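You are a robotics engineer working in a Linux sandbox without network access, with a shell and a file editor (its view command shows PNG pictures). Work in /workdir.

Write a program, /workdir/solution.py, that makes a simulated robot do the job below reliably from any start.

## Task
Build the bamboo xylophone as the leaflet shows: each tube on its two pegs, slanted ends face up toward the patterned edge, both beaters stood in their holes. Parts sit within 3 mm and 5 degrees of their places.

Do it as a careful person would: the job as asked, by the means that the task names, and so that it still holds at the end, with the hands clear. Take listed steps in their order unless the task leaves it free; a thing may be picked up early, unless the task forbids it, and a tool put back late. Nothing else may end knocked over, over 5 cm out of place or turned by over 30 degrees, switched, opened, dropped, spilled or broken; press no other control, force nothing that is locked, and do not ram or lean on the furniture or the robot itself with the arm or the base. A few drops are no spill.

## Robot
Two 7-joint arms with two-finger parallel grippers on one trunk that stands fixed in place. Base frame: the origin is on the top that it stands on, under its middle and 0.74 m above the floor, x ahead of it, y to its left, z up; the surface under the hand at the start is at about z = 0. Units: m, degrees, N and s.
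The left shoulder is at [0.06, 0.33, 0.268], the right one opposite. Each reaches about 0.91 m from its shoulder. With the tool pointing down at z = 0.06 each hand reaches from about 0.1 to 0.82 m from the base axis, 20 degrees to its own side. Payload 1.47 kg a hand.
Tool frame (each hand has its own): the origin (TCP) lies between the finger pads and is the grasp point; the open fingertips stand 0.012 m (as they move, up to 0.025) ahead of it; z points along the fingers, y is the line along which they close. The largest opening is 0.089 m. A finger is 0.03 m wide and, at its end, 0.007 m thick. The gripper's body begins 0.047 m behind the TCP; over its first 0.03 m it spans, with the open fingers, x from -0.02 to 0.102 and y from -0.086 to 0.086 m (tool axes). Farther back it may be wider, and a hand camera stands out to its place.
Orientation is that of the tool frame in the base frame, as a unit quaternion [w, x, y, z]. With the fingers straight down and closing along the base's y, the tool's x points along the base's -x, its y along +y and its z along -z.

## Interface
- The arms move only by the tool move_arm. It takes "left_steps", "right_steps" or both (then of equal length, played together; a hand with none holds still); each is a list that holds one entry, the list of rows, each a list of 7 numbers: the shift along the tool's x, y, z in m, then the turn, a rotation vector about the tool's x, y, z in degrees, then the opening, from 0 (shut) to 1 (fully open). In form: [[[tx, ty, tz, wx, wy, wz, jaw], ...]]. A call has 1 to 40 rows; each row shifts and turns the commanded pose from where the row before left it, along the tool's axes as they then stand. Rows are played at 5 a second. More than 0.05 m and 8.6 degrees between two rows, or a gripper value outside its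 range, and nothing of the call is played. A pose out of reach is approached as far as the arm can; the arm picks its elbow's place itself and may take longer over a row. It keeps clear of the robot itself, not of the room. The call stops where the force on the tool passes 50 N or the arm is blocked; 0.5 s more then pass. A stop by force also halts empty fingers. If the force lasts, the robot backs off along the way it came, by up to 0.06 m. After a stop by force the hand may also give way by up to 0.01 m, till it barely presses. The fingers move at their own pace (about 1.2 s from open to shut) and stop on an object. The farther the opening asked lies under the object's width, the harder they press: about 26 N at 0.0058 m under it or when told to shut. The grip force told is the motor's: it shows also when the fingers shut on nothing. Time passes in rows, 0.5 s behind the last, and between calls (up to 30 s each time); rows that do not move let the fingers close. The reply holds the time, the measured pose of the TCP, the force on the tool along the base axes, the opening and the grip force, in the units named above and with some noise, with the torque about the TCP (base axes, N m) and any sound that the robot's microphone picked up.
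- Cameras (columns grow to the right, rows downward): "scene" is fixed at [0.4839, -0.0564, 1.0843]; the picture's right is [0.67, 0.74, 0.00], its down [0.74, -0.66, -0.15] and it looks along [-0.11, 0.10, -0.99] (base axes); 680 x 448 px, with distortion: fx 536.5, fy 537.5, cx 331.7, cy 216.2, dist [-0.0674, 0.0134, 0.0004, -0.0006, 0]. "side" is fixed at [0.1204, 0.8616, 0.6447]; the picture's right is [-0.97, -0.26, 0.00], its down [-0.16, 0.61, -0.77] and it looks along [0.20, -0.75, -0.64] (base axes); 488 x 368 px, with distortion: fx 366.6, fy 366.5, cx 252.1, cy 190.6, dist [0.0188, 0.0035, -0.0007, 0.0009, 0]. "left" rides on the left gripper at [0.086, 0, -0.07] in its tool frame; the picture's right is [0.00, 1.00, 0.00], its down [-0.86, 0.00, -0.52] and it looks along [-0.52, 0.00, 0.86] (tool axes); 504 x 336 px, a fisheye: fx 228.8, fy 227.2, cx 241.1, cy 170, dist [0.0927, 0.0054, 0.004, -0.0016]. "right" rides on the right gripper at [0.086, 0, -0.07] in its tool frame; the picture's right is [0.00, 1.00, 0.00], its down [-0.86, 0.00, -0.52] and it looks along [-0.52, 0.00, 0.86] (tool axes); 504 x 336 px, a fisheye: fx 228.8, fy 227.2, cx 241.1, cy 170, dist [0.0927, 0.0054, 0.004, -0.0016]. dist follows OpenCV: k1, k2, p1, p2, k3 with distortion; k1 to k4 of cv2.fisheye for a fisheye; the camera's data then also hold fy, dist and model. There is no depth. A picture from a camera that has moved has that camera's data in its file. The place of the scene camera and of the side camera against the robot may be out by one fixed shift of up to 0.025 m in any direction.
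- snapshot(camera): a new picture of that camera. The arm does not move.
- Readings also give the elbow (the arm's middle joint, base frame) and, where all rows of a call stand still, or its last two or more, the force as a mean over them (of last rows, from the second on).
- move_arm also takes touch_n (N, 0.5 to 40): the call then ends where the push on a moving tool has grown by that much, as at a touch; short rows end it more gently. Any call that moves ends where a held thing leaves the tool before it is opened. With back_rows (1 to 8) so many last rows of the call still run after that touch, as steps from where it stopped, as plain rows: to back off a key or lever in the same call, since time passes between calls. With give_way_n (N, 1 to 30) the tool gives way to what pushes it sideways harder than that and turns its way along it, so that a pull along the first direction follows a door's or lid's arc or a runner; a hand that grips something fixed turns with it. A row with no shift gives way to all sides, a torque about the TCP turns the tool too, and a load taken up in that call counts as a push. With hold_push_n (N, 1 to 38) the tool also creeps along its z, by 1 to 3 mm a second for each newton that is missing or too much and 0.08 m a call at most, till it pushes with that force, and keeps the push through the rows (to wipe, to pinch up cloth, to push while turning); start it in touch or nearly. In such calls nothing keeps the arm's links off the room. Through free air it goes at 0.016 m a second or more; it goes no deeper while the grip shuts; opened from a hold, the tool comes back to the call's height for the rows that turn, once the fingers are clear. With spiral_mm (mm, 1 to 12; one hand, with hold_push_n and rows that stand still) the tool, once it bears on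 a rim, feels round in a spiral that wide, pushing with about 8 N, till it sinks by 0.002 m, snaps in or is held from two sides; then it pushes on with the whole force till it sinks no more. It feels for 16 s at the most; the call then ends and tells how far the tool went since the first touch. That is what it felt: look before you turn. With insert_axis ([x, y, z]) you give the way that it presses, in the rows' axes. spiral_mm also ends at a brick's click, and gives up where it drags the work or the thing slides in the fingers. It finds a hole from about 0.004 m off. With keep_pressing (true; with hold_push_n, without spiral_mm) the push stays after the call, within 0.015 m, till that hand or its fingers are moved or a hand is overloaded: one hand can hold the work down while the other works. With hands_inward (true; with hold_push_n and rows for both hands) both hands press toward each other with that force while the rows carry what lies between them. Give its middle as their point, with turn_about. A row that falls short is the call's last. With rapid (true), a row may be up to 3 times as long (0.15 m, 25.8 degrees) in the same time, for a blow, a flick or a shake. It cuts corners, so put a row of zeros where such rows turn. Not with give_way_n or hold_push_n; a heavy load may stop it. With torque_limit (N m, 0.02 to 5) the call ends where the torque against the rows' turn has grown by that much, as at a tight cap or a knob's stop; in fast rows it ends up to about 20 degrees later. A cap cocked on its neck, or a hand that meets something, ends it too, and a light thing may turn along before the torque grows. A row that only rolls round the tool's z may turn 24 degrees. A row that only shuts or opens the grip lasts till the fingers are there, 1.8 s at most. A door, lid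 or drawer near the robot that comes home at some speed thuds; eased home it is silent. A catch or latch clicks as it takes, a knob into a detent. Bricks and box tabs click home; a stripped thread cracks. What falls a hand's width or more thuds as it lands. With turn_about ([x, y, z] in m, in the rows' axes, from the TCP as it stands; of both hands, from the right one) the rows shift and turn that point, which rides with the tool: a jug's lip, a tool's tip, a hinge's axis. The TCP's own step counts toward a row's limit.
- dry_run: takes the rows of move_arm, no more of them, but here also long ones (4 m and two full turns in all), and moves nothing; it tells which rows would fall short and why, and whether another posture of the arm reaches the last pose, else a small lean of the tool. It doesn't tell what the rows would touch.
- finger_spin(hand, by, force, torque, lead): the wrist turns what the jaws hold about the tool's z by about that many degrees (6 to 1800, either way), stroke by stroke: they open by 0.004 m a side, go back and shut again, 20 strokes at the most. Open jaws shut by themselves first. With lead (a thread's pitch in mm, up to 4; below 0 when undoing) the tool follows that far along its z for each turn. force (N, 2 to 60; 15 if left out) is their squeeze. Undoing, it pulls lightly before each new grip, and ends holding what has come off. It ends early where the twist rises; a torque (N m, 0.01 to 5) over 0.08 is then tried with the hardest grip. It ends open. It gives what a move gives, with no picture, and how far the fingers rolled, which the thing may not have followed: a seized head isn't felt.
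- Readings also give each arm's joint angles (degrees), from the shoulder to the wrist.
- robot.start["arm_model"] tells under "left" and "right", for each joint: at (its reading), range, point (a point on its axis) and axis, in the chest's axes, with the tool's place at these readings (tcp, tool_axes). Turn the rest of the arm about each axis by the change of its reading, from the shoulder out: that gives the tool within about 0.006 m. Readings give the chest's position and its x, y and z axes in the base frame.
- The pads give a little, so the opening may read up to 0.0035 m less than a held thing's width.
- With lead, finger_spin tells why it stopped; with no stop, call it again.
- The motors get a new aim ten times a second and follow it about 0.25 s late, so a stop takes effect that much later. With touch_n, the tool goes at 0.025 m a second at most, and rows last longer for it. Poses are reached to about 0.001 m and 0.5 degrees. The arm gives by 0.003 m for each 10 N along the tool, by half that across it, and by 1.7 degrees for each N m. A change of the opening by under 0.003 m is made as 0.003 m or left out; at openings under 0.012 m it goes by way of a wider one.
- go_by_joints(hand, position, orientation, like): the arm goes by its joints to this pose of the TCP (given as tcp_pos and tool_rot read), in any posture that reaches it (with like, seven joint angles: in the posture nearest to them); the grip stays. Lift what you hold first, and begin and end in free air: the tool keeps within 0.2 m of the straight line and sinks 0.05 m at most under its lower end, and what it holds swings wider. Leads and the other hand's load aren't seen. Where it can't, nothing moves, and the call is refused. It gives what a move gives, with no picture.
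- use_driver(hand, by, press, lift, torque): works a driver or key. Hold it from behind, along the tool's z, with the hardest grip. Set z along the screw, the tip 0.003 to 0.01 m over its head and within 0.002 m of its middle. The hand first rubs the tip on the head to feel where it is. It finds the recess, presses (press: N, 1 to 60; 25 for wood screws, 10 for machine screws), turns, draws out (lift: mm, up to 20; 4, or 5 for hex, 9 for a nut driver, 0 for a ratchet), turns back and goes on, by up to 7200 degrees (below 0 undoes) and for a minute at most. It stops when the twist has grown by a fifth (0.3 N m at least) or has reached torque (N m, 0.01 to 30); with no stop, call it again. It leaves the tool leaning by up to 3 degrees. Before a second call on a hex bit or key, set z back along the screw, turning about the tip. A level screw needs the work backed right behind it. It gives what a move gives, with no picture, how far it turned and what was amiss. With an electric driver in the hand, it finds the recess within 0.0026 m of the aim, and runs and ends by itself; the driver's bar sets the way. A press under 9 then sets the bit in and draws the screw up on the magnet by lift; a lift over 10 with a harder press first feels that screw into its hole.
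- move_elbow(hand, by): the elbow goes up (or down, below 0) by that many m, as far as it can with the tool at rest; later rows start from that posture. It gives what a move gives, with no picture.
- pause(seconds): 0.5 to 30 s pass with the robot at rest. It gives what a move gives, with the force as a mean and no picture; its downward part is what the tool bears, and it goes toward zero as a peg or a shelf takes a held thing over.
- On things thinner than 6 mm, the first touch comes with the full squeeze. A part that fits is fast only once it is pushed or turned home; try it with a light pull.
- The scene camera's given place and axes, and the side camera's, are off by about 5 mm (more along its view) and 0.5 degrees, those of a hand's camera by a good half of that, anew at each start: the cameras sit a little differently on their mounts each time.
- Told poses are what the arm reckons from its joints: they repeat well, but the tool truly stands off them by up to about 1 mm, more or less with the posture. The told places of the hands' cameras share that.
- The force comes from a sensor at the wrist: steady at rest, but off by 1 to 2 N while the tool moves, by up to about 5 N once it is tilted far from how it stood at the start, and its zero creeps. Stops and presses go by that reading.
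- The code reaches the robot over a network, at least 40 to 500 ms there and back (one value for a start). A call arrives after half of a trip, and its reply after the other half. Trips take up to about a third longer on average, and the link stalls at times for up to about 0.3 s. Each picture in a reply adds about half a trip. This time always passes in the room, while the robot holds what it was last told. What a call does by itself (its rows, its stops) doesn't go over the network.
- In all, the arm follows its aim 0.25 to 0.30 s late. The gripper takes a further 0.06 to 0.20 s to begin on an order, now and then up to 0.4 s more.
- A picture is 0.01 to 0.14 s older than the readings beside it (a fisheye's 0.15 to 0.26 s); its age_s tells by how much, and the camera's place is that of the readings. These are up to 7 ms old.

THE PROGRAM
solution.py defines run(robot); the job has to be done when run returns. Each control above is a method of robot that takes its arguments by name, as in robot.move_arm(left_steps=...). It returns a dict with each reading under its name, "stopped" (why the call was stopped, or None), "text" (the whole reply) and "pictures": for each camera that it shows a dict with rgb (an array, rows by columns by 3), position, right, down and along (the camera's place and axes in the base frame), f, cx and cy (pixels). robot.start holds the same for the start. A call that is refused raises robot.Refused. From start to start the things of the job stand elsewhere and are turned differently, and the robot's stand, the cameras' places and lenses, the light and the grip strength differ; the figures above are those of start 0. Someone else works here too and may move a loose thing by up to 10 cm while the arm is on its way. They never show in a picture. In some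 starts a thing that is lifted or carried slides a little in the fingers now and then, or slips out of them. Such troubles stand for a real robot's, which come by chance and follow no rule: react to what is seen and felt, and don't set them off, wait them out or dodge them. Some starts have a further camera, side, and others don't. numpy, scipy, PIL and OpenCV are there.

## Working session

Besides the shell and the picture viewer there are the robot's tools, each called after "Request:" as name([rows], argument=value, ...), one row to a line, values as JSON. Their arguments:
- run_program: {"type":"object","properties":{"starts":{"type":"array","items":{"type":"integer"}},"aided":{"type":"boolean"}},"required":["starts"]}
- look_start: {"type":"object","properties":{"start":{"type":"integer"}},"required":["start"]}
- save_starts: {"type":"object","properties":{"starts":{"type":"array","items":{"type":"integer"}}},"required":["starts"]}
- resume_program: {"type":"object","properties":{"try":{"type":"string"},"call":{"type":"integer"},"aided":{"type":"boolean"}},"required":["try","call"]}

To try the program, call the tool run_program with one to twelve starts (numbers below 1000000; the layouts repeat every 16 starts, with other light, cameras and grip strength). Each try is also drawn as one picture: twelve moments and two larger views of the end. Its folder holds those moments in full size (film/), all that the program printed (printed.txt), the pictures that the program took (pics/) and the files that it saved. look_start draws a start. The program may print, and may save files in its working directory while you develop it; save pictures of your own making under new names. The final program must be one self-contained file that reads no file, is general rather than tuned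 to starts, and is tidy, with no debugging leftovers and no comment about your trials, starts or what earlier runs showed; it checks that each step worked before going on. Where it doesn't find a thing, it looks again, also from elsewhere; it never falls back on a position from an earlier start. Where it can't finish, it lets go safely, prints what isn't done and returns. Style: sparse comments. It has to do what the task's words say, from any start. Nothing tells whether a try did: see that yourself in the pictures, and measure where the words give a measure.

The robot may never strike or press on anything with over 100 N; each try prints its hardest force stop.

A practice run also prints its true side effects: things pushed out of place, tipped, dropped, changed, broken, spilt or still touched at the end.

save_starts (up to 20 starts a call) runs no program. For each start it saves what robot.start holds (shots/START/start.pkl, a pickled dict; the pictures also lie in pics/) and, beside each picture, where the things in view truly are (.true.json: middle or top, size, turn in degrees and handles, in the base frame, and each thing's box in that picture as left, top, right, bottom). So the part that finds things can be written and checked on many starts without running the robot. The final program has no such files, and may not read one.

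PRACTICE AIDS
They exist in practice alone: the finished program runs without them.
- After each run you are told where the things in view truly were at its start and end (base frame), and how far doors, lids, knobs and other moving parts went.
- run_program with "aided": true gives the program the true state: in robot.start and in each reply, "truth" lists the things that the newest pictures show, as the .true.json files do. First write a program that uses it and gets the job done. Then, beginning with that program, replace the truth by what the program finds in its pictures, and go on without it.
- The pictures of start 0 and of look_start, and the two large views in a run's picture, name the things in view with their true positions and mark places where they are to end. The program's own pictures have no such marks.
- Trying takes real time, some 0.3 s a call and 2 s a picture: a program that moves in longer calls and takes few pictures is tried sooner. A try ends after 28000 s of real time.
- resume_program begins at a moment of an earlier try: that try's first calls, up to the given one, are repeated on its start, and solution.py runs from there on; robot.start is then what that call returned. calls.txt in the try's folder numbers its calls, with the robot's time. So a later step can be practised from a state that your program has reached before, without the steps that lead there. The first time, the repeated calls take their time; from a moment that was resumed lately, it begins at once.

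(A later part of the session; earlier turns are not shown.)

```bash
cd /workdir && sed -n 520,769p p4_job.py; cat p5_dev.py; cat rs.py; cat mk.sh; cat os_.py
```

```text
                for k, place in enumerate(places):
                    target = on(base, place) @ hold
                    for last in arm.postures(target)[:1] if room.clearance(target, grasp.release) > -0.001 else []:
                        extra = k / 20 if base is None else 3 * (part in self.beaters and self.hidden(part, base.pose @ place, target @ arm.mount))
                        extra += 300 * max(0.004 - room.clearance(above @ target, grasp.width), 0)
                        options.append((cost + arm.strain(last) + abs(last[6] - first[6]) / 200 + extra, arm, grasp, hold, place))
        print('   options', len(picks), len(options))  #D
        for cost, arm, grasp, hold, place in sorted(options, key=lambda option: option[0]):
            tool, target = part.pose @ hold, on(base, place) @ hold
            lifted, over = backed_off(tool, 0.035), above @ target
            if tried.count((arm, grasp)) < 3:
                tried.append((arm, grasp))
                for way, top, joints in islice(self.ways_to(arm, backed_off(tool, 0.075), grasp.opening), 1):
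                    joints = arm.follow(joints, [tool, lifted], room)
                    route = joints is not None and next(find_routes(arm, joints, room, lifted, over, grasp.width, part.balls(inv(hold))), None)
                    if route and arm.follow(route[1], [target], room) is not None:
                        print('   plan', base is not None, arm.name, show(grasp.pose), round(cost, 2), top, route[1], 'height %.2f' % max(p[2, 3] for p in route[0]))  #D
                        yield arm, grasp, way, top, place
                        tried += [(arm, like) for _, _, like, _ in picks if norm(apply(like.pose - grasp.pose, -0.15 * Z)) < 0.015] * 3

    # ---- handling

    def approach(self, part, arm, grasp, way, top):
        """Goes down to just above a grasp, measuring the part on the way; tells whether the arm could."""
        self.take_turn(arm)
        arm.grip(grasp.opening)
        if not arm.jump(way[0], top) or not arm.can_follow(way + [part.stance() @ grasp.pose]):
            return False
        arm.go(way)
        planned = part.pose
        for height in (0.03, 0.015):
            if not self.check_part(part, [arm.look()], part in self.tubes):
                part.lose('is not where it was')
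            if gap(planned, part.pose)[1] > 18:
                raise Surprise
            arm.go([backed_off(part.stance() @ grasp.pose, height)], step=0.01, touch_n=5)
        return True

    def pick(self, part, arm, grasp):
        arm.go([part.stance() @ grasp.pose], step=0.005, touch_n=4)
        print('   at pick', show(inv(part.stance() @ grasp.pose) @ arm.pose), arm.force)  #D
        self.hold = Hold(part, arm, grasp)
        arm.grip(0)
        print('   gripped', arm.opening, arm.force, show(inv(part.stance() @ grasp.pose) @ arm.pose))  #D
        if not -0.004 < arm.opening - grasp.width < 0.002:
            self.let_go(grasp.opening)
            part.lose('was missed')
        part.put(part.pose)
        arm.go([backed_off(arm.aim, 0.018)], step=0.004)
        arm.go([backed_off(arm.aim, 0.017)])
        self.check_hold()

    def check_hold(self):
        """Measures how the part sits in the fingers, where it may have slid, and returns the picture."""
        hold, part, arm = self.hold, self.hold.part, self.hold.arm
        view = arm.look()
        part.put(arm.pose @ hold.pose)
        if arm.opening < 0.002:
            self.hold = None
            part.lose('slipped out')
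        pivot, spreads, slides = part.play_in_hand(hold.pivot, view)
        pose, found = track(part.showing(), [part.pose] + [nudged(part.pose, pivot, slide) for slide in slides], [view], spreads,
                            self.rods(part, *self.trestles), pivot)
        print('   held', show(inv(part.pose @ pivot) @ pose @ pivot), found, arm.opening)  #D
        hold.take(pose if part.shows_in_hand(found) else part.pose)
        return view

    def carry(self, place, base):
        hold, part, arm = self.hold, self.hold.part, self.hold.arm
        target = hold.tool_at(on(base, place))
        over = shift((part.depth + 0.015) * Z) @ target
        if part in self.trestles and base is self.board:
            over = shift(-0.015 * np.sign(place[1, 3]) * base.pose[:3, 1]) @ over
        for slack in (0, 0.005):
            for poses, _ in find_routes(arm, arm.joints, self.room(part), arm.aim, over, hold.grasp.width, part.balls(hold.pose), slack):
                if arm.can_follow(poses[len(poses) % 2::2][-38:] + [target]):
                    return arm.go(poses)
        raise Setback(f'there is no way to carry the {part.name}')

    def let_go(self, opening):
        arm, self.hold = self.hold.arm, None
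        arm.grip(opening)
        arm.go([backed_off(arm.aim, 0.05)], step=0.01)

    def lay_down(self, place):
        hold = self.hold
        self.check_hold()
        target = hold.tool_at(place)
        hold.arm.move([shift(-0.004 * Z) @ target], step=0.003, touch_n=3)
        print('   laid', show(inv(target) @ hold.arm.pose), hold.arm.force)  #D
        hold.part.put(hold.arm.pose @ hold.pose)
        self.let_go(hold.grasp.opening)

    def sight(self, seat, base):
        """Measures the held part and its seat in one picture, and returns the seat's pose."""
        part = self.hold.part
        if not self.check_base(base, [self.check_hold()], bare=part not in self.tubes):
            raise Setback(f'the {base.name} is not where it was')
        print('   align', show(inv(base.pose @ seat) @ part.pose))  #D
        return base.pose @ seat

    def insert(self, seat, base):
        """Lowers the held part into a seat; if it meets a rim, it is lifted and tried a little to the side."""
        hold, part, arm = self.hold, self.hold.part, self.hold.arm
        hover = shift((part.depth + 0.004) * Z)
        for x, y in PROBES:
            arm.go([shift(0.002 * Z) @ hover @ hold.tool_at(self.sight(seat, base))], step=0.01, touch_n=5)
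            goal = self.sight(seat, base)
            target = hold.tool_at(goal)
            target = shift(x * np.cross(target[:3, 1], Z) + y * target[:3, 1]) @ target
            arm.go([hover @ target], step=0.005)
            stopped = arm.move([shift(-0.007 * Z) @ target], step=0.0015, touch_n=3)
            print('   down', x, y, (arm.pose - target)[:3, 3] * 1000, arm.force, stopped and stopped[:80])  #D
            if stopped and part in self.beaters:
                part.put(arm.pose @ hold.pose)
                part.feel(apply(arm.pose, arm.mount[:3, 3]))
                hold.take(part.pose)
            self.check_hold()
            print('   is at', show(inv(goal) @ part.pose))  #D
            if (apply(inv(goal) @ part.pose, part.shape.feet) - part.shape.feet)[:, 2].max() < 0.006:
                if part in self.beaters:
                    self.rest_in_corner(seat, base)
                part.put(seat, base)
                return self.let_go(hold.grasp.release)
            arm.go([shift(part.depth / 2 * Z) @ arm.aim, shift(0.011 * Z) @ hover @ target], step=0.005)
        raise Setback(f'the {part.name} does not go into its seat')

    def rest_in_corner(self, seat, base):
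        """Let go upright, a beater would topple in its wide, square hole; so it is first eased into a corner."""
        hold, arm, shape = self.hold, self.hold.arm, self.hold.part.shape
        corner, foot = base.pose[:3, :3] @ (-1, -1, 0), apply(base.pose @ seat, BEATER_FOOT * Z)
        swing = np.degrees(np.cross(Z, centres(shape, base.pose @ seat - hold.part.pose) - 0.0024 * corner) / (BEATER_HEAD - BEATER_FOOT))
        lifted = shift(0.002 * Z) @ arm.aim
        arm.go([lifted, shift(foot + 0.0033 * corner) @ turn(swing) @ shift(-foot) @ lifted], step=0.001)
        goal = self.sight(seat, base)
        offset = np.clip(centres(shape, goal - hold.part.pose) + 0.0009 * corner, -0.0025, 0.0025) * (1, 1, 0)
        print('   corner', swing, offset * 1000, arm.force)  #D
        arm.go([shift(offset - 0.003 * Z) @ arm.aim], step=0.001)

    def deliver(self, place, base):
        part, arm = self.hold.part, self.hold.arm
        self.carry(place, base)
        self.lay_down(place) if base is None else self.insert(place, base)
        self.confirm(part, arm)

    def confirm(self, part, arm, twisted=False):
        views = [arm.look()]
        if part.base is not None:
            self.check_base(part.base, views)
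        if not self.check_part(part, views, twisted):
            part.lose('did not stay where it was put')

    def put_back(self):
        """Returns a part that is still held to where it came from or, failing that, sets it down where it is."""
        try:
            if self.hold:
                self.check_hold()
                self.deliver(*self.hold.origin)
        except Setback as setback:
            print(setback)
        if self.hold:
            arm = self.hold.arm
            arm.move([shift(-arm.aim[2, 3] * Z) @ arm.aim], step=0.004, touch_n=3)
            self.hold.part.put(arm.pose @ self.hold.pose)
            self.let_go(self.hold.grasp.opening)

    def transfer(self, part, places, base):
        for arm, grasp, way, top, place in islice(self.plans(part, places, base), 12):
            if self.approach(part, arm, grasp, way, top):
                self.failed.append((part, arm, grasp))
                self.pick(part, arm, grasp)
                self.deliver(place, base)
                if part.base is base:
                    self.failed.pop()
                return True
        return False

    def roll(self, tube):
        """Rolls a tube by one stroke toward where its cut faces up. The fingers lean ahead, or it would only slide."""
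        room, stance = self.room(tube), tube.stance()
        for angle in sorted(360 * np.arange(-1, 2) - tube.roll(), key=abs):
            way_over = np.linspace(0, -TUBE_RADIUS * np.radians(angle), 6)[1:, None] * stance[:3, 1]
            if not 10 < abs(angle) < 370 or min(room.gaps(tube.balls(pose)).min() for pose in shift(way_over) @ tube.pose) < 0.002:
                continue
            angle /= np.ceil(abs(angle) / 100)
            travel, leaning = -TUBE_RADIUS * np.radians(angle), turn(X * 18 * np.sign(angle))
            stroke = shift(travel * (stance + stance @ leaning)[:3, 1])
            presses = [Grasp(leaning @ shift([x, -travel / 2, 0]), yaw, 0, -TUBE_RADIUS, 0.03, abs(x) * 50, slack=0)
                       for yaw in (90, -90) for x in (0, 0.02, -0.02)]
            for _, arm, press, _ in self.picks(tube, presses):
                start = stance @ press.pose
                way, top, joints = next(self.ways_to(arm, backed_off(start, 0.075), press.opening), [None] * 3)
                clear = way and room.clearance(stroke @ start, press.opening) > 0.003
                if clear and arm.follow(joints, [start, stroke @ start], room) is not None and self.approach(tube, arm, press, way, top):
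                    print('   rolling', tube.roll(), angle)  #D
                    arm.move([backed_off(tube.stance() @ press.pose, -0.003)], step=0.002, touch_n=2)
                    print('   touch', show(inv(tube.stance() @ press.pose) @ arm.pose), arm.force)  #D
                    arm.move([arm.aim] * 3 + [stroke @ arm.aim], step=0.002, hold_push_n=3)
                    print('   stroke', show(inv(tube.stance() @ press.pose) @ arm.pose), arm.force)  #D
                    arm.go([backed_off(arm.aim, 0.05)], step=0.01)
                    tube.put(shift(travel * stance[:3, 1]) @ tube.pose @ turn(X * angle))
                    self.confirm(tube, arm, twisted=True)
                    return True
        return False

    def advance(self, part):
        """Takes a part to its seat or, failing that, rolls it or puts it down in a better place; tells whether it could."""
        rolls = part in self.tubes and abs(part.pose[2, 0]) < 0.03 and part.pose[2, 3] < 0.03
        lying = part in self.tubes or tilt(part.pose) > 30
        return (self.transfer(part, self.free_seats(part, self.board), self.board)
                or rolls and abs(part.roll()) > 10 and self.roll(part)
                or lying and self.transfer(part, self.free_seats(part, self.stand), self.stand)
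                or lying and self.transfer(part, self.free_spots(part), None)
                or rolls and self.roll(part))

    def seat(self, part):
        for _ in islice(self.tries, 12):
            print('==', part.name, self.arms[0].reply['t'], self.arms[1].reply['t'])  #D
            if part.pose is None:
                raise Setback(f'the {part.name} was not found')
            with suppress(Surprise):
                if not self.advance(part):
                    break
            if part.base is self.board:
                return
        part.lose('cannot be taken to its seat from where it lies')

    def build(self):
        for _ in self.tries:
            try:
                self.put_back()
                self.take_stock() if self.calibrated else self.get_to_know()
                if not self.to_do():
                    break
                for part in self.to_do():
                    self.seat(part)
            except (Setback, self.refusal) as setback:
                print(f'{setback}; looking again')


def run(robot):
    job = Job(robot)
    job.build()
    try:
        job.put_back()
        job.take_turn(None)
    except (Setback, robot.Refused) as setback:
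        print(setback)
    missing = ', '.join(part.name for part in job.to_do())
    print(f'Not in place: {missing}.' if missing else 'The xylophone is built.')


import pickle, traceback, time, base64
np.set_printoptions(precision=2, suppress=True, linewidth=170)
LOG, MOVES, JOB, STATES, TRUTH = [], [], [], {}, []
RESUME = globals().get('RESUME')
def show(pose):
    return np.r_[pose[:3, 3] * 1000, Rotation.from_matrix(pose[:3, :3]).as_euler('ZYX', degrees=True)]
def everything(j):
    return [j.board, j.stand] + j.parts
def pose_of(t):
    return None if t.base is not None and t.base.place is None else t.pose
def record(arm, picture):
    p = dict(picture); p.update(name=arm.name, pose={arm.name: (arm.pose[:3, 3], arm.pose[:3, :3])}, width={arm.name: arm.opening}, mount=arm.mount)
    j = JOB[0]
    p['parts'] = {t.name: pose_of(t) for t in everything(j)}; p['holding'] = j.hold and j.hold.pose; p['aim'] = arm.aim; p['truth'] = list(TRUTH)
    p['bases'] = {t.name: t.base and t.base.name for t in everything(j)}
    print('   [pic %d c%d t=%.0f]' % (len(LOG), arm.robot.count, arm.reply['t']), end='')
    LOG.append(p)
def state(j):
    h = j.hold
    return dict(parts={t.name: (t.place, t.base and t.base.name) for t in everything(j)}, seen={t.name: t.last_seen for t in everything(j)},
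                hold=h and dict(part=h.part.name, arm=h.arm.name, grasp=dict(vars(h.grasp)), origin=(h.origin[0], h.origin[1] and h.origin[1].name), pivot=h.pivot, pose=h.pose),
                arms=[(a.mount, a.aim, a.jaw, a.parked) for a in j.arms], surveys=j.surveys)
class Counting:
    def __init__(self, robot):
        self.robot, self.count, self.start, self.Refused = robot, RESUME['call'] if RESUME else 0, robot.start, robot.Refused
    def __getattr__(self, name):
        def call(**kw):
            if JOB and hasattr(JOB[0], 'hold'): STATES[self.count] = state(JOB[0])
            self.count += 1
            reply = getattr(self.robot, name)(**kw)
            if name == 'snapshot' and reply.get('truth'):
                j = JOB[0]; truth = reply['truth']; truth = truth['things'] if isinstance(truth, dict) else truth
                TRUTH[:] = truth
            return reply
        return call
_run, _init = run, Job.__init__
def _new(self, robot):
    JOB.append(self)
    if RESUME:
        robot.start = dict(robot.pause(seconds=0.5)); robot.start['pictures'] = {n: dict(position=[0, 0, 0], right=[1, 0, 0], along=[0, 0, 1]) for n in ('left', 'right')}
    _init(self, robot)
    if RESUME:
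        names = {t.name: t for t in everything(self)}
        for n, (place, base) in sorted(RESUME['parts'].items(), key=lambda i: i[1][1] is not None): names[n].put(place, names.get(base))
        for n, p in RESUME.get('seen', {}).items(): names[n].last_seen = p
        for a, (a.mount, aim, a.jaw, a.parked) in zip(self.arms, RESUME['arms']): a.aim = aim if gap(aim, a.pose)[0] < 0.002 else a.pose
        self.fixed, self.calibrated, self.surveys = RESUME['fixed'], True, RESUME.get('surveys', 1)
        h = RESUME.get('hold')
        if h:
            self.hold = H = Hold.__new__(Hold); H.grasp = Grasp.__new__(Grasp); vars(H.grasp).update(h['grasp'])
            H.part, H.arm, H.pivot, H.pose = names[h['part']], self.arms[h['arm'] == 'left'], h['pivot'], h['pose']
            H.origin = h['origin'][0], names.get(h['origin'][1])
        self.names = names
        if 'TEST' in globals(): TEST(self)
Job.__init__ = _new
def run(robot):
    import io, contextlib
    out = io.StringIO(); t0 = time.process_time(); robot = Counting(robot)
    with contextlib.redirect_stdout(out):
        try:
            _run(robot)
        except SystemExit:
            pass
        except Exception:
            traceback.print_exc(file=out)
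    STATES[robot.count] = state(JOB[0]); STATES['fixed'] = JOB[0].fixed
    open('dev.txt', 'w').write(out.getvalue())
    pickle.dump(LOG, open('log.pkl', 'wb')); pickle.dump(MOVES, open('moves.pkl', 'wb')); pickle.dump(STATES, open('states.pkl', 'wb'))
    lines = [l[:150] for l in out.getvalue().splitlines() if not l.startswith((' ', '=='))]
    print('\n'.join(lines[-8:])); print('cpu', round(time.process_time() - t0), 'pics', len(LOG))
# rs.py RUN CALL [test.py]: dev solution.py that resumes with the job's state at that call
import sys,pickle,base64,os,numpy as np
run,call=sys.argv[1],int(sys.argv[2]); d=f'runs/{run}'
if os.path.exists(d+'/states.pkl'):
    S=pickle.load(open(d+'/states.pkl','rb')); st=dict(S[call],fixed=S['fixed'],call=call)
else:
    st=pickle.load(open(d+'/made.pkl','rb')); st['call']=call
src=''.join(open(f).read() for f in ('p1_geom.py','p2_vision.py','p3_motion.py','p4_job.py'))
src+="\n\nimport pickle, base64\nRESUME = pickle.loads(base64.b64decode('%s'))\n"%base64.b64encode(pickle.dumps(st)).decode()
if len(sys.argv)>3: src+=open(sys.argv[3]).read()
open('solution.py','w').write(src+open('p5_dev.py').read())
#!/bin/bash
# mk.sh: dev build; mk.sh final: clean build
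cd /workdir
if [ "$1" = final ]; then cat p1_geom.py p2_vision.py p3_motion.py p4_job.py | grep -v '#D$' > solution.py
else cat p1_geom.py p2_vision.py p3_motion.py p4_job.py p5_dev.py > solution.py; fi
python3 -c "import ast;ast.parse(open('solution.py').read())"
# offline planning from a saved state: os_.py RUN PATTERN(first dev.txt line after which the state is taken)
import sys,pickle,time,re
src=open('solution.py').read(); exec(src)
class R:
    class Refused(Exception): pass
def load(run,call):
    S=pickle.load(open(f'runs/{run}/states.pkl','rb')); st=S[min(k for k in S if k!='fixed' and k>=call)]
    r=R(); r.start=pickle.load(open('shots/0/start.pkl','rb')); j=Job(r)
    names={t.name:t for t in everything(j)}
    for n,(place,base) in sorted(st['parts'].items(),key=lambda i:i[1][1] is not None): names[n].put(place,names.get(base))
    j.fixed=S['fixed']; j.names=names
    return j
def setpose(part,v):
    p=shift(np.array(v[:3])/1000); p[:3,:3]=Rotation.from_euler('ZYX',v[3:],degrees=True).as_matrix(); part.put(p)
def dry(j,part,n=6):
    for k in range(n):
        t0=time.time()
        for what,places,base in (('board',lambda:j.free_seats(part,j.board),j.board),('stand',lambda:j.free_seats(part,j.stand),j.stand),('spot',lambda:j.free_spots(part),None)):
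            pl=next(j.plans(part,places(),base),None)
            if pl: break
        else: print('STUCK',time.time()-t0); return
        part.put(pl[4],base); print('->',what,show(part.pose),'%.0fs'%(time.time()-t0))
        if base is j.board: return
```

```bash
cd /workdir && cat p1_geom.py
```

```text
"""Builds the bamboo xylophone: two trestles, eight tubes and two beaters, guided by the hand cameras."""
from contextlib import suppress
from copy import copy
from itertools import islice, product

import cv2
import numpy as np
from numpy.linalg import inv, norm
from scipy.spatial import cKDTree
from scipy.spatial.transform import Rotation

# Lengths are in m and angles in degrees; a pose is a 4 x 4 matrix.
X, Y, Z = np.eye(3)
TABLE = np.array([[-0.05, -0.9], [0.75, 0.9]])
RANDOM = np.random.default_rng(0)


def unit(v):
    return v / np.maximum(norm(v, axis=-1, keepdims=True), 1e-12)


def dot(a, b):
    return (a * b).sum(-1)


def shift(vector):
    pose = np.zeros(np.shape(vector)[:-1] + (4, 4)) + np.eye(4)
    pose[..., :3, 3] = vector
    return pose


def turn(vector):
    pose = np.zeros(np.shape(vector)[:-1] + (4, 4)) + np.eye(4)
    pose[..., :3, :3] = Rotation.from_rotvec(vector, degrees=True).as_matrix()
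    return pose


def frame(origin, x, z):
    z = unit(z)
    y = unit(np.cross(z, x))
    pose = shift(origin)
    pose[:3, :3] = np.c_[np.cross(y, z), y, z]
    return pose


def apply(pose, points):
    return np.asarray(points) @ pose[:3, :3].T + pose[:3, 3]


def rotvec(pose):
    return Rotation.from_matrix(pose[:3, :3]).as_rotvec(degrees=True)


def heading(pose):
    """The turn about the vertical, read from the x axis or, if that stands upright, from the y axis."""
    if abs(pose[2, 0]) < 0.9:
        return np.degrees(np.arctan2(pose[1, 0], pose[0, 0]))
    return np.degrees(np.arctan2(-pose[0, 1], pose[1, 1]))


def tilt(pose):
    return np.degrees(np.arccos(np.clip(pose[2, 2], -1, 1)))


def wrap(angle):
    return (angle + 180) % 360 - 180


def gap(a, b):
    return norm(a[:3, 3] - b[:3, 3]), norm(rotvec(inv(a) @ b))


def grid(*axes):
    return np.stack(np.meshgrid(*axes, indexing='ij'), -1).reshape(-1, len(axes)).astype(float)


def between(a, b, step):
    count = max(int(np.ceil(norm(np.subtract(b, a)) / step)), 1)
    return np.array(a) + (np.arange(count)[:, None] + 0.5) / count * np.subtract(b, a)


def downward(position, yaw, pitch=0):
    """A tool pose with the fingers down and the camera on the side that yaw points away from."""
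    return shift(position) @ turn(Z * yaw) @ turn(Y * (180 - pitch))


# ---------------------------------------------------------------- the parts

# Against the table's grey: log brightness, log red / green, log green / blue, and their spreads.
COLOURS = {
    'pink': (0.24, 0.34, -0.21, 0.35, 0.13, 0.11), 'purple': (-0.30, 0.34, -0.69, 0.4, 0.14, 0.17),
    'blue': (-0.34, -0.42, -0.58, 0.4, 0.16, 0.16), 'teal': (-0.32, -0.76, -0.08, 0.4, 0.22, 0.12),
    'green': (-0.39, -0.57, 0.43, 0.4, 0.18, 0.16), 'yellow': (0.09, 0.09, 0.80, 0.35, 0.11, 0.17),
    'orange': (-0.21, 0.48, 0.56, 0.35, 0.11, 0.14), 'red': (-0.50, 0.97, 0.03, 0.4, 0.2, 0.12),
    'bamboo': (0.05, 0.10, 0.27, 0.28, 0.08, 0.09), 'rail': (-0.65, 0.24, 0.21, 0.3, 0.1, 0.1),
    'board': (-0.62, 0.28, -0.01, 0.28, 0.16, 0.07), 'dark': (-1.25, 0.04, 0.05, 0.35, 0.1, 0.12),
    'grey': (-0.05, 0.0, 0.0, 0.35, 0.06, 0.06), 'hole': (-1.7, 0.1, 0.15, 0.55, 0.5, 0.5)}
NAMES = list(COLOURS)
PALETTE = np.array(list(COLOURS.values()))

TUBE_RADIUS, BORE = 0.009, 0.0065
SLANT, SLANT_START = 1.2, -0.0065
BOARD_TOP = 0.018
LEG_HOLES = [[(-0.06955, side * 0.03135), (0.06955, side * 0.04778)] for side in (1, -1)]
BEATER_HOLES = [(-0.127, 0.025), (-0.127, -0.025)]
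STAND_TRESTLES, STAND_BEATERS = ([(x, 0.024), (x, -0.024)] for x in (0.0135, -0.1115))
PEG_X = (np.arange(8) - 3.5) * 0.0282
PEG_TIP = 0.0775 + 0.008 * np.arange(8)
CUSHION = 0.0569 + 0.008 * np.arange(8)
RAIL = 0.0768
TRESTLE_FOOT = 0.006
BEATER_FOOT, BEATER_HEAD = 0.004, 0.1131
LEAFLET_FOOT, LEAFLET_TOP = np.array([[0, -0.0965, 0], [0, 0.054, 0.263]])


class Shape:
    """A part's model: outlines to fit, coloured spots to search for, and balls to keep clear of."""

    def __init__(self, centre, colour=None, spine=X):
        self.centre, self.colour, self.spine = centre, colour, unit(spine)
        self.rods, self.marks, self.spots, self.balls = np.zeros((0, 8)), np.zeros((0, 17)), np.zeros((0, 5)), np.zeros((0, 4))

    def add(self, table, *columns):
        count = len(columns[0])
        columns = [np.broadcast_to(c, (count, 3) if np.ndim(c) else (count, 1)) for c in columns]
        setattr(self, table, np.vstack([getattr(self, table), np.hstack(columns)]))

    def spot(self, points, colour, weight):
        self.add('spots', np.reshape(points, (-1, 3)), NAMES.index(colour), weight / (np.size(points) / 3))

    def mark(self, points, along, out, colour, face, other=0 * Z, group=0):
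        """An edge with the colour inside it. It shows where just one of its two faces does."""
        self.add('marks', points, along, out, face, other, NAMES.index(colour), group)

    def rod(self, a, b, radius, colour):
        self.add('rods', [a], b, radius, NAMES.index(colour))
        self.add('balls', between(a, b, max(radius, 0.006)), radius)

    def rim(self, centre, axis, radius, colour, kind, count=16, group=0):
        angle = (np.arange(count)[:, None] + 0.5) * 2 * np.pi / count
        side = unit(np.cross(axis, Y))
        radial = np.cos(angle) * side + np.sin(angle) * np.cross(axis, side)
        out, face, other = {'hole': (radial, axis, 0 * Z), 'paint': (axis, radial, 0 * Z),
                            'end': (axis + radial, axis, radial)}[kind]
        self.mark(centre + radius * radial, np.cross(axis, radial), out, colour, face, other, group)

    def slab(self, half_x, half_y, colour):
        for out, along, far, half in ((X, Y, half_x, half_y), (Y, X, half_y, half_x)):
            for side in (1, -1):
                middle = side * far * out + BOARD_TOP * Z
                edge = between(middle - (half - 0.005) * along, middle + (half - 0.005) * along, 0.008)
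                self.mark(edge, along, side * out, colour, Z, side * out)
                self.spot(edge[::3] - side * 0.007 * out, colour, 0.15)
                self.spot(edge[::3] + side * 0.022 * out, colour, -0.2)
        self.spot(grid(np.linspace(-0.7, 0.7, 5) * half_x, [-half_y / 2, 0, half_y / 2], [BOARD_TOP]), colour, 0.4)
        self.add('balls', grid(*[np.linspace(0.008 - h, h - 0.008, int(h / 0.007)) for h in (half_x, half_y)], [0.009]), 0.009)


def board_shape():
    shape = Shape(BOARD_TOP * Z, 'board')
    shape.slab(0.14, 0.075, 'board')
    for hole, radius in zip(LEG_HOLES[0] + LEG_HOLES[1] + BEATER_HOLES, [0.0046] * 4 + [0.0037] * 2):
        shape.rim(np.r_[hole, BOARD_TOP], Z, radius, 'hole', 'hole', group=1)
    return shape


def stand_shape():
    shape = Shape(BOARD_TOP * Z, 'bamboo')
    shape.slab(0.125, 0.0425, 'bamboo')
    return shape


def trestle_shape():
    """x runs from the low end to the high one; z = 0 is the table when the trestle is seated."""
    slope = X + Z * 8 / 28.2
    shape = Shape(RAIL * Z, 'rail', slope)
    ends = RAIL * Z - 0.1078 * slope, RAIL * Z + 0.1078 * slope
    shape.rod(*ends, 0.0058, 'rail')
    for end, side in zip(ends, (-1, 1)):
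        shape.rim(end, unit(side * slope), 0.0058, 'rail', 'end', 12)
    for x in (-0.07, 0.07):
        shape.rod((x, 0, BOARD_TOP + 0.004), RAIL * Z + x * slope - 0.008 * Z, 0.0063, 'rail')
        shape.add('balls', [(x, 0, TRESTLE_FOOT + 0.004), (x, 0, BOARD_TOP)], 0.004)
        shape.spot(between((x, 0, 0.025), RAIL * Z + x * slope, 0.02), 'rail', 0.05)
    for x, top, tip in zip(PEG_X, CUSHION, PEG_TIP):
        shape.rod((x, 0, top + 0.002), (x, 0, tip - 0.003), 0.002, 'bamboo')
        shape.rim(np.array([x, 0, top]), Z, 0.0053, 'dark', 'end', 16, group=1)
        shape.rim(np.array([x, 0, tip - 0.0008]), Z, 0.0008, 'bamboo', 'end', 12, group=2)
        shape.spot([x, 0, top - 0.002], 'dark', 0.03)
        shape.spot([x, 0, tip - 0.008], 'bamboo', 0.02)
    middle = between(*ends, 0.01)
    shape.spot(middle, 'rail', 0.7)
    shape.spot(np.vstack([middle[::2] + 0.014 * Y, middle[::2] - 0.014 * Y]), 'rail', -0.5)
    shape.spot([ends[0] - 0.012 * slope, ends[1] + 0.012 * slope], 'rail', -0.1)
    shape.feet = grid([-0.07, 0.07], [0], [TRESTLE_FOOT])
    return shape


def head_shape():
    shape = Shape(BEATER_HEAD * Z, 'red', Z)
    shape.rod((BEATER_HEAD - 0.005) * Z, (BEATER_HEAD + 0.005) * Z, 0.0079, 'red')
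    for side in (1, -1):
        shape.rim((BEATER_HEAD + side * 0.0058) * Z, side * Z, 0.0079, 'red', 'end', 24, group=1)
    return shape


def beater_shape():
    shape = head_shape()
    shape.rod((BEATER_FOOT + 0.003) * Z, (BEATER_HEAD - 0.006) * Z, 0.003, 'bamboo')
    shape.rim((BEATER_FOOT + 0.0018) * Z, -Z, 0.0027, 'bamboo', 'end', 12, group=2)
    shape.spot(grid([-0.003, 0.003], [-0.003, 0.003], [BEATER_HEAD]), 'red', 0.6)
    shape.spot(grid([-0.015, 0.015], [-0.015, 0.015], [BEATER_HEAD]), 'red', -1)
    stick = between(0.022 * Z, 0.1 * Z, 0.008)
    shape.spot(stick, 'bamboo', 0.6)
    shape.spot(stick[::2, None] + grid([-0.006, 0.006], [-0.006, 0.006], [0]), 'bamboo', -0.5)
    shape.feet = np.array([BEATER_FOOT * Z])
    return shape


def tube_shape(index):
    """x points to the slanted end and z to the side that its cut faces."""
    colour, r, band = NAMES[index], TUBE_RADIUS, 0.013
    shape = Shape(0 * Z, colour)
    half = 0.055 + 0.006 * index
    holes = np.array([X, -X]) * (0.0281 + 0.00328 * index)
    shape.rod(-half * X, -band * X, r, 'bamboo')
    shape.rod(-band * X, band * X, r, colour)
    shape.rod(band * X, (half - 0.016) * X, r, 'bamboo')
    shape.add('balls', [(half - 0.008) * X], r)
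    for side in (1, -1):
        shape.rim(side * band * X, side * X, r, colour, 'paint', 24)
    shape.rim(-half * X, -X, r, 'bamboo', 'end', 24, group=2)

    angle = (np.arange(16) + 0.5) * np.pi / 8
    c, s = np.cos(angle), np.sin(angle)
    for hole, side in product(holes, (1, -1)):
        z = side * np.sqrt(r ** 2 - (0.0026 * s) ** 2)
        shape.mark(hole + np.c_[0.0026 * c, 0.0026 * s, z], np.c_[-s, c, 0 * c], np.c_[c, s, 0 * c], 'hole', side * Z, group=1)

    angle = (np.arange(32) + 0.5) * np.pi / 16
    radial = np.c_[0 * angle, np.cos(angle), np.sin(angle)]
    cut = np.where(radial[:, 2:] * r > SLANT_START, unit(X + SLANT * Z), X)
    edge = r * radial + X * (half - SLANT * np.maximum(r * radial[:, 2:] - SLANT_START, 0))
    shape.mark(edge, np.cross(cut, radial), cut + radial, 'bamboo', cut, radial, group=2)
    cut, radial = cut[radial[:, 2] > 0.2], radial[radial[:, 2] > 0.2]
    edge = BORE * radial + X * (half - SLANT * (BORE * radial[:, 2:] - SLANT_START))
    shape.mark(edge, np.cross(cut, radial), radial - SLANT * X * radial[:, 2:], 'hole', cut, group=2)

    body = np.vstack([between(side * 0.018 * X, side * (half - 0.012) * X, 0.012) for side in (1, -1)])
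    shape.spot(grid([-0.009, 0, 0.009], [-0.005, 0.005], [0.003]), colour, 0.5)
    shape.spot(np.vstack([body + 0.005 * Y, body - 0.005 * Y]), 'bamboo', 0.5)
    shape.spot(grid([-0.019, 0.019], [0], [0.003]), colour, -0.3)
    shape.spot(grid([0], [-0.014, 0.014], [0]), colour, -0.3)
    shape.spot(np.vstack([body + 0.014 * Y, body - 0.014 * Y]), 'bamboo', -0.3)
    shape.feet = holes - r * Z
    return shape


def leaflet_shape():
    """A sheet that leans on two struts over a base plate. It is only an obstacle."""
    shape = Shape(0 * Z)
    foot, top, half = LEAFLET_FOOT, LEAFLET_TOP, 0.21 * X
    edges = [(foot - half, foot + half, 0)]
    for far, group in ((top, 0), (-foot, 1)):
        edges += [(far - half, far + half, group), (foot - half, far - half, group), (foot + half, far + half, group)]
    for a, b, group in edges:
        shape.mark(np.linspace(a, b, 12)[1:-1], unit(b - a), 0 * Z, 'grey', unit(np.cross(X, top - foot)), group=group)
    for u, v in grid(np.linspace(-1, 1, 22), np.linspace(0, 1, 16)):
        shape.add('balls', [u * half + foot + v * (top - foot)], 0.017)
    for side, y, z in grid([-1, 1], np.arange(-0.08, 0.08, 0.02), np.arange(0, 0.19, 0.02)):
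        if z <= min(1.75 * (y - foot[1]), 3 * (0.08 - y)):
            shape.add('balls', [(side * 0.128, y, z)], 0.017)
    return shape


def combined(base, members):
    """One shape to search for, made of a base and the parts on it (pairs of shape and pose on the base)."""
    shape = Shape(base.centre, base.colour)
    shape.spots = np.vstack([base.spots] + [np.c_[apply(pose, s.spots[:, :3]), s.spots[:, 3:]] * (1, 1, 1, 1, 0.3) for s, pose in members])
    shape.spots[:, 4] /= 1 + 0.3 * len(members)
    return shape
```

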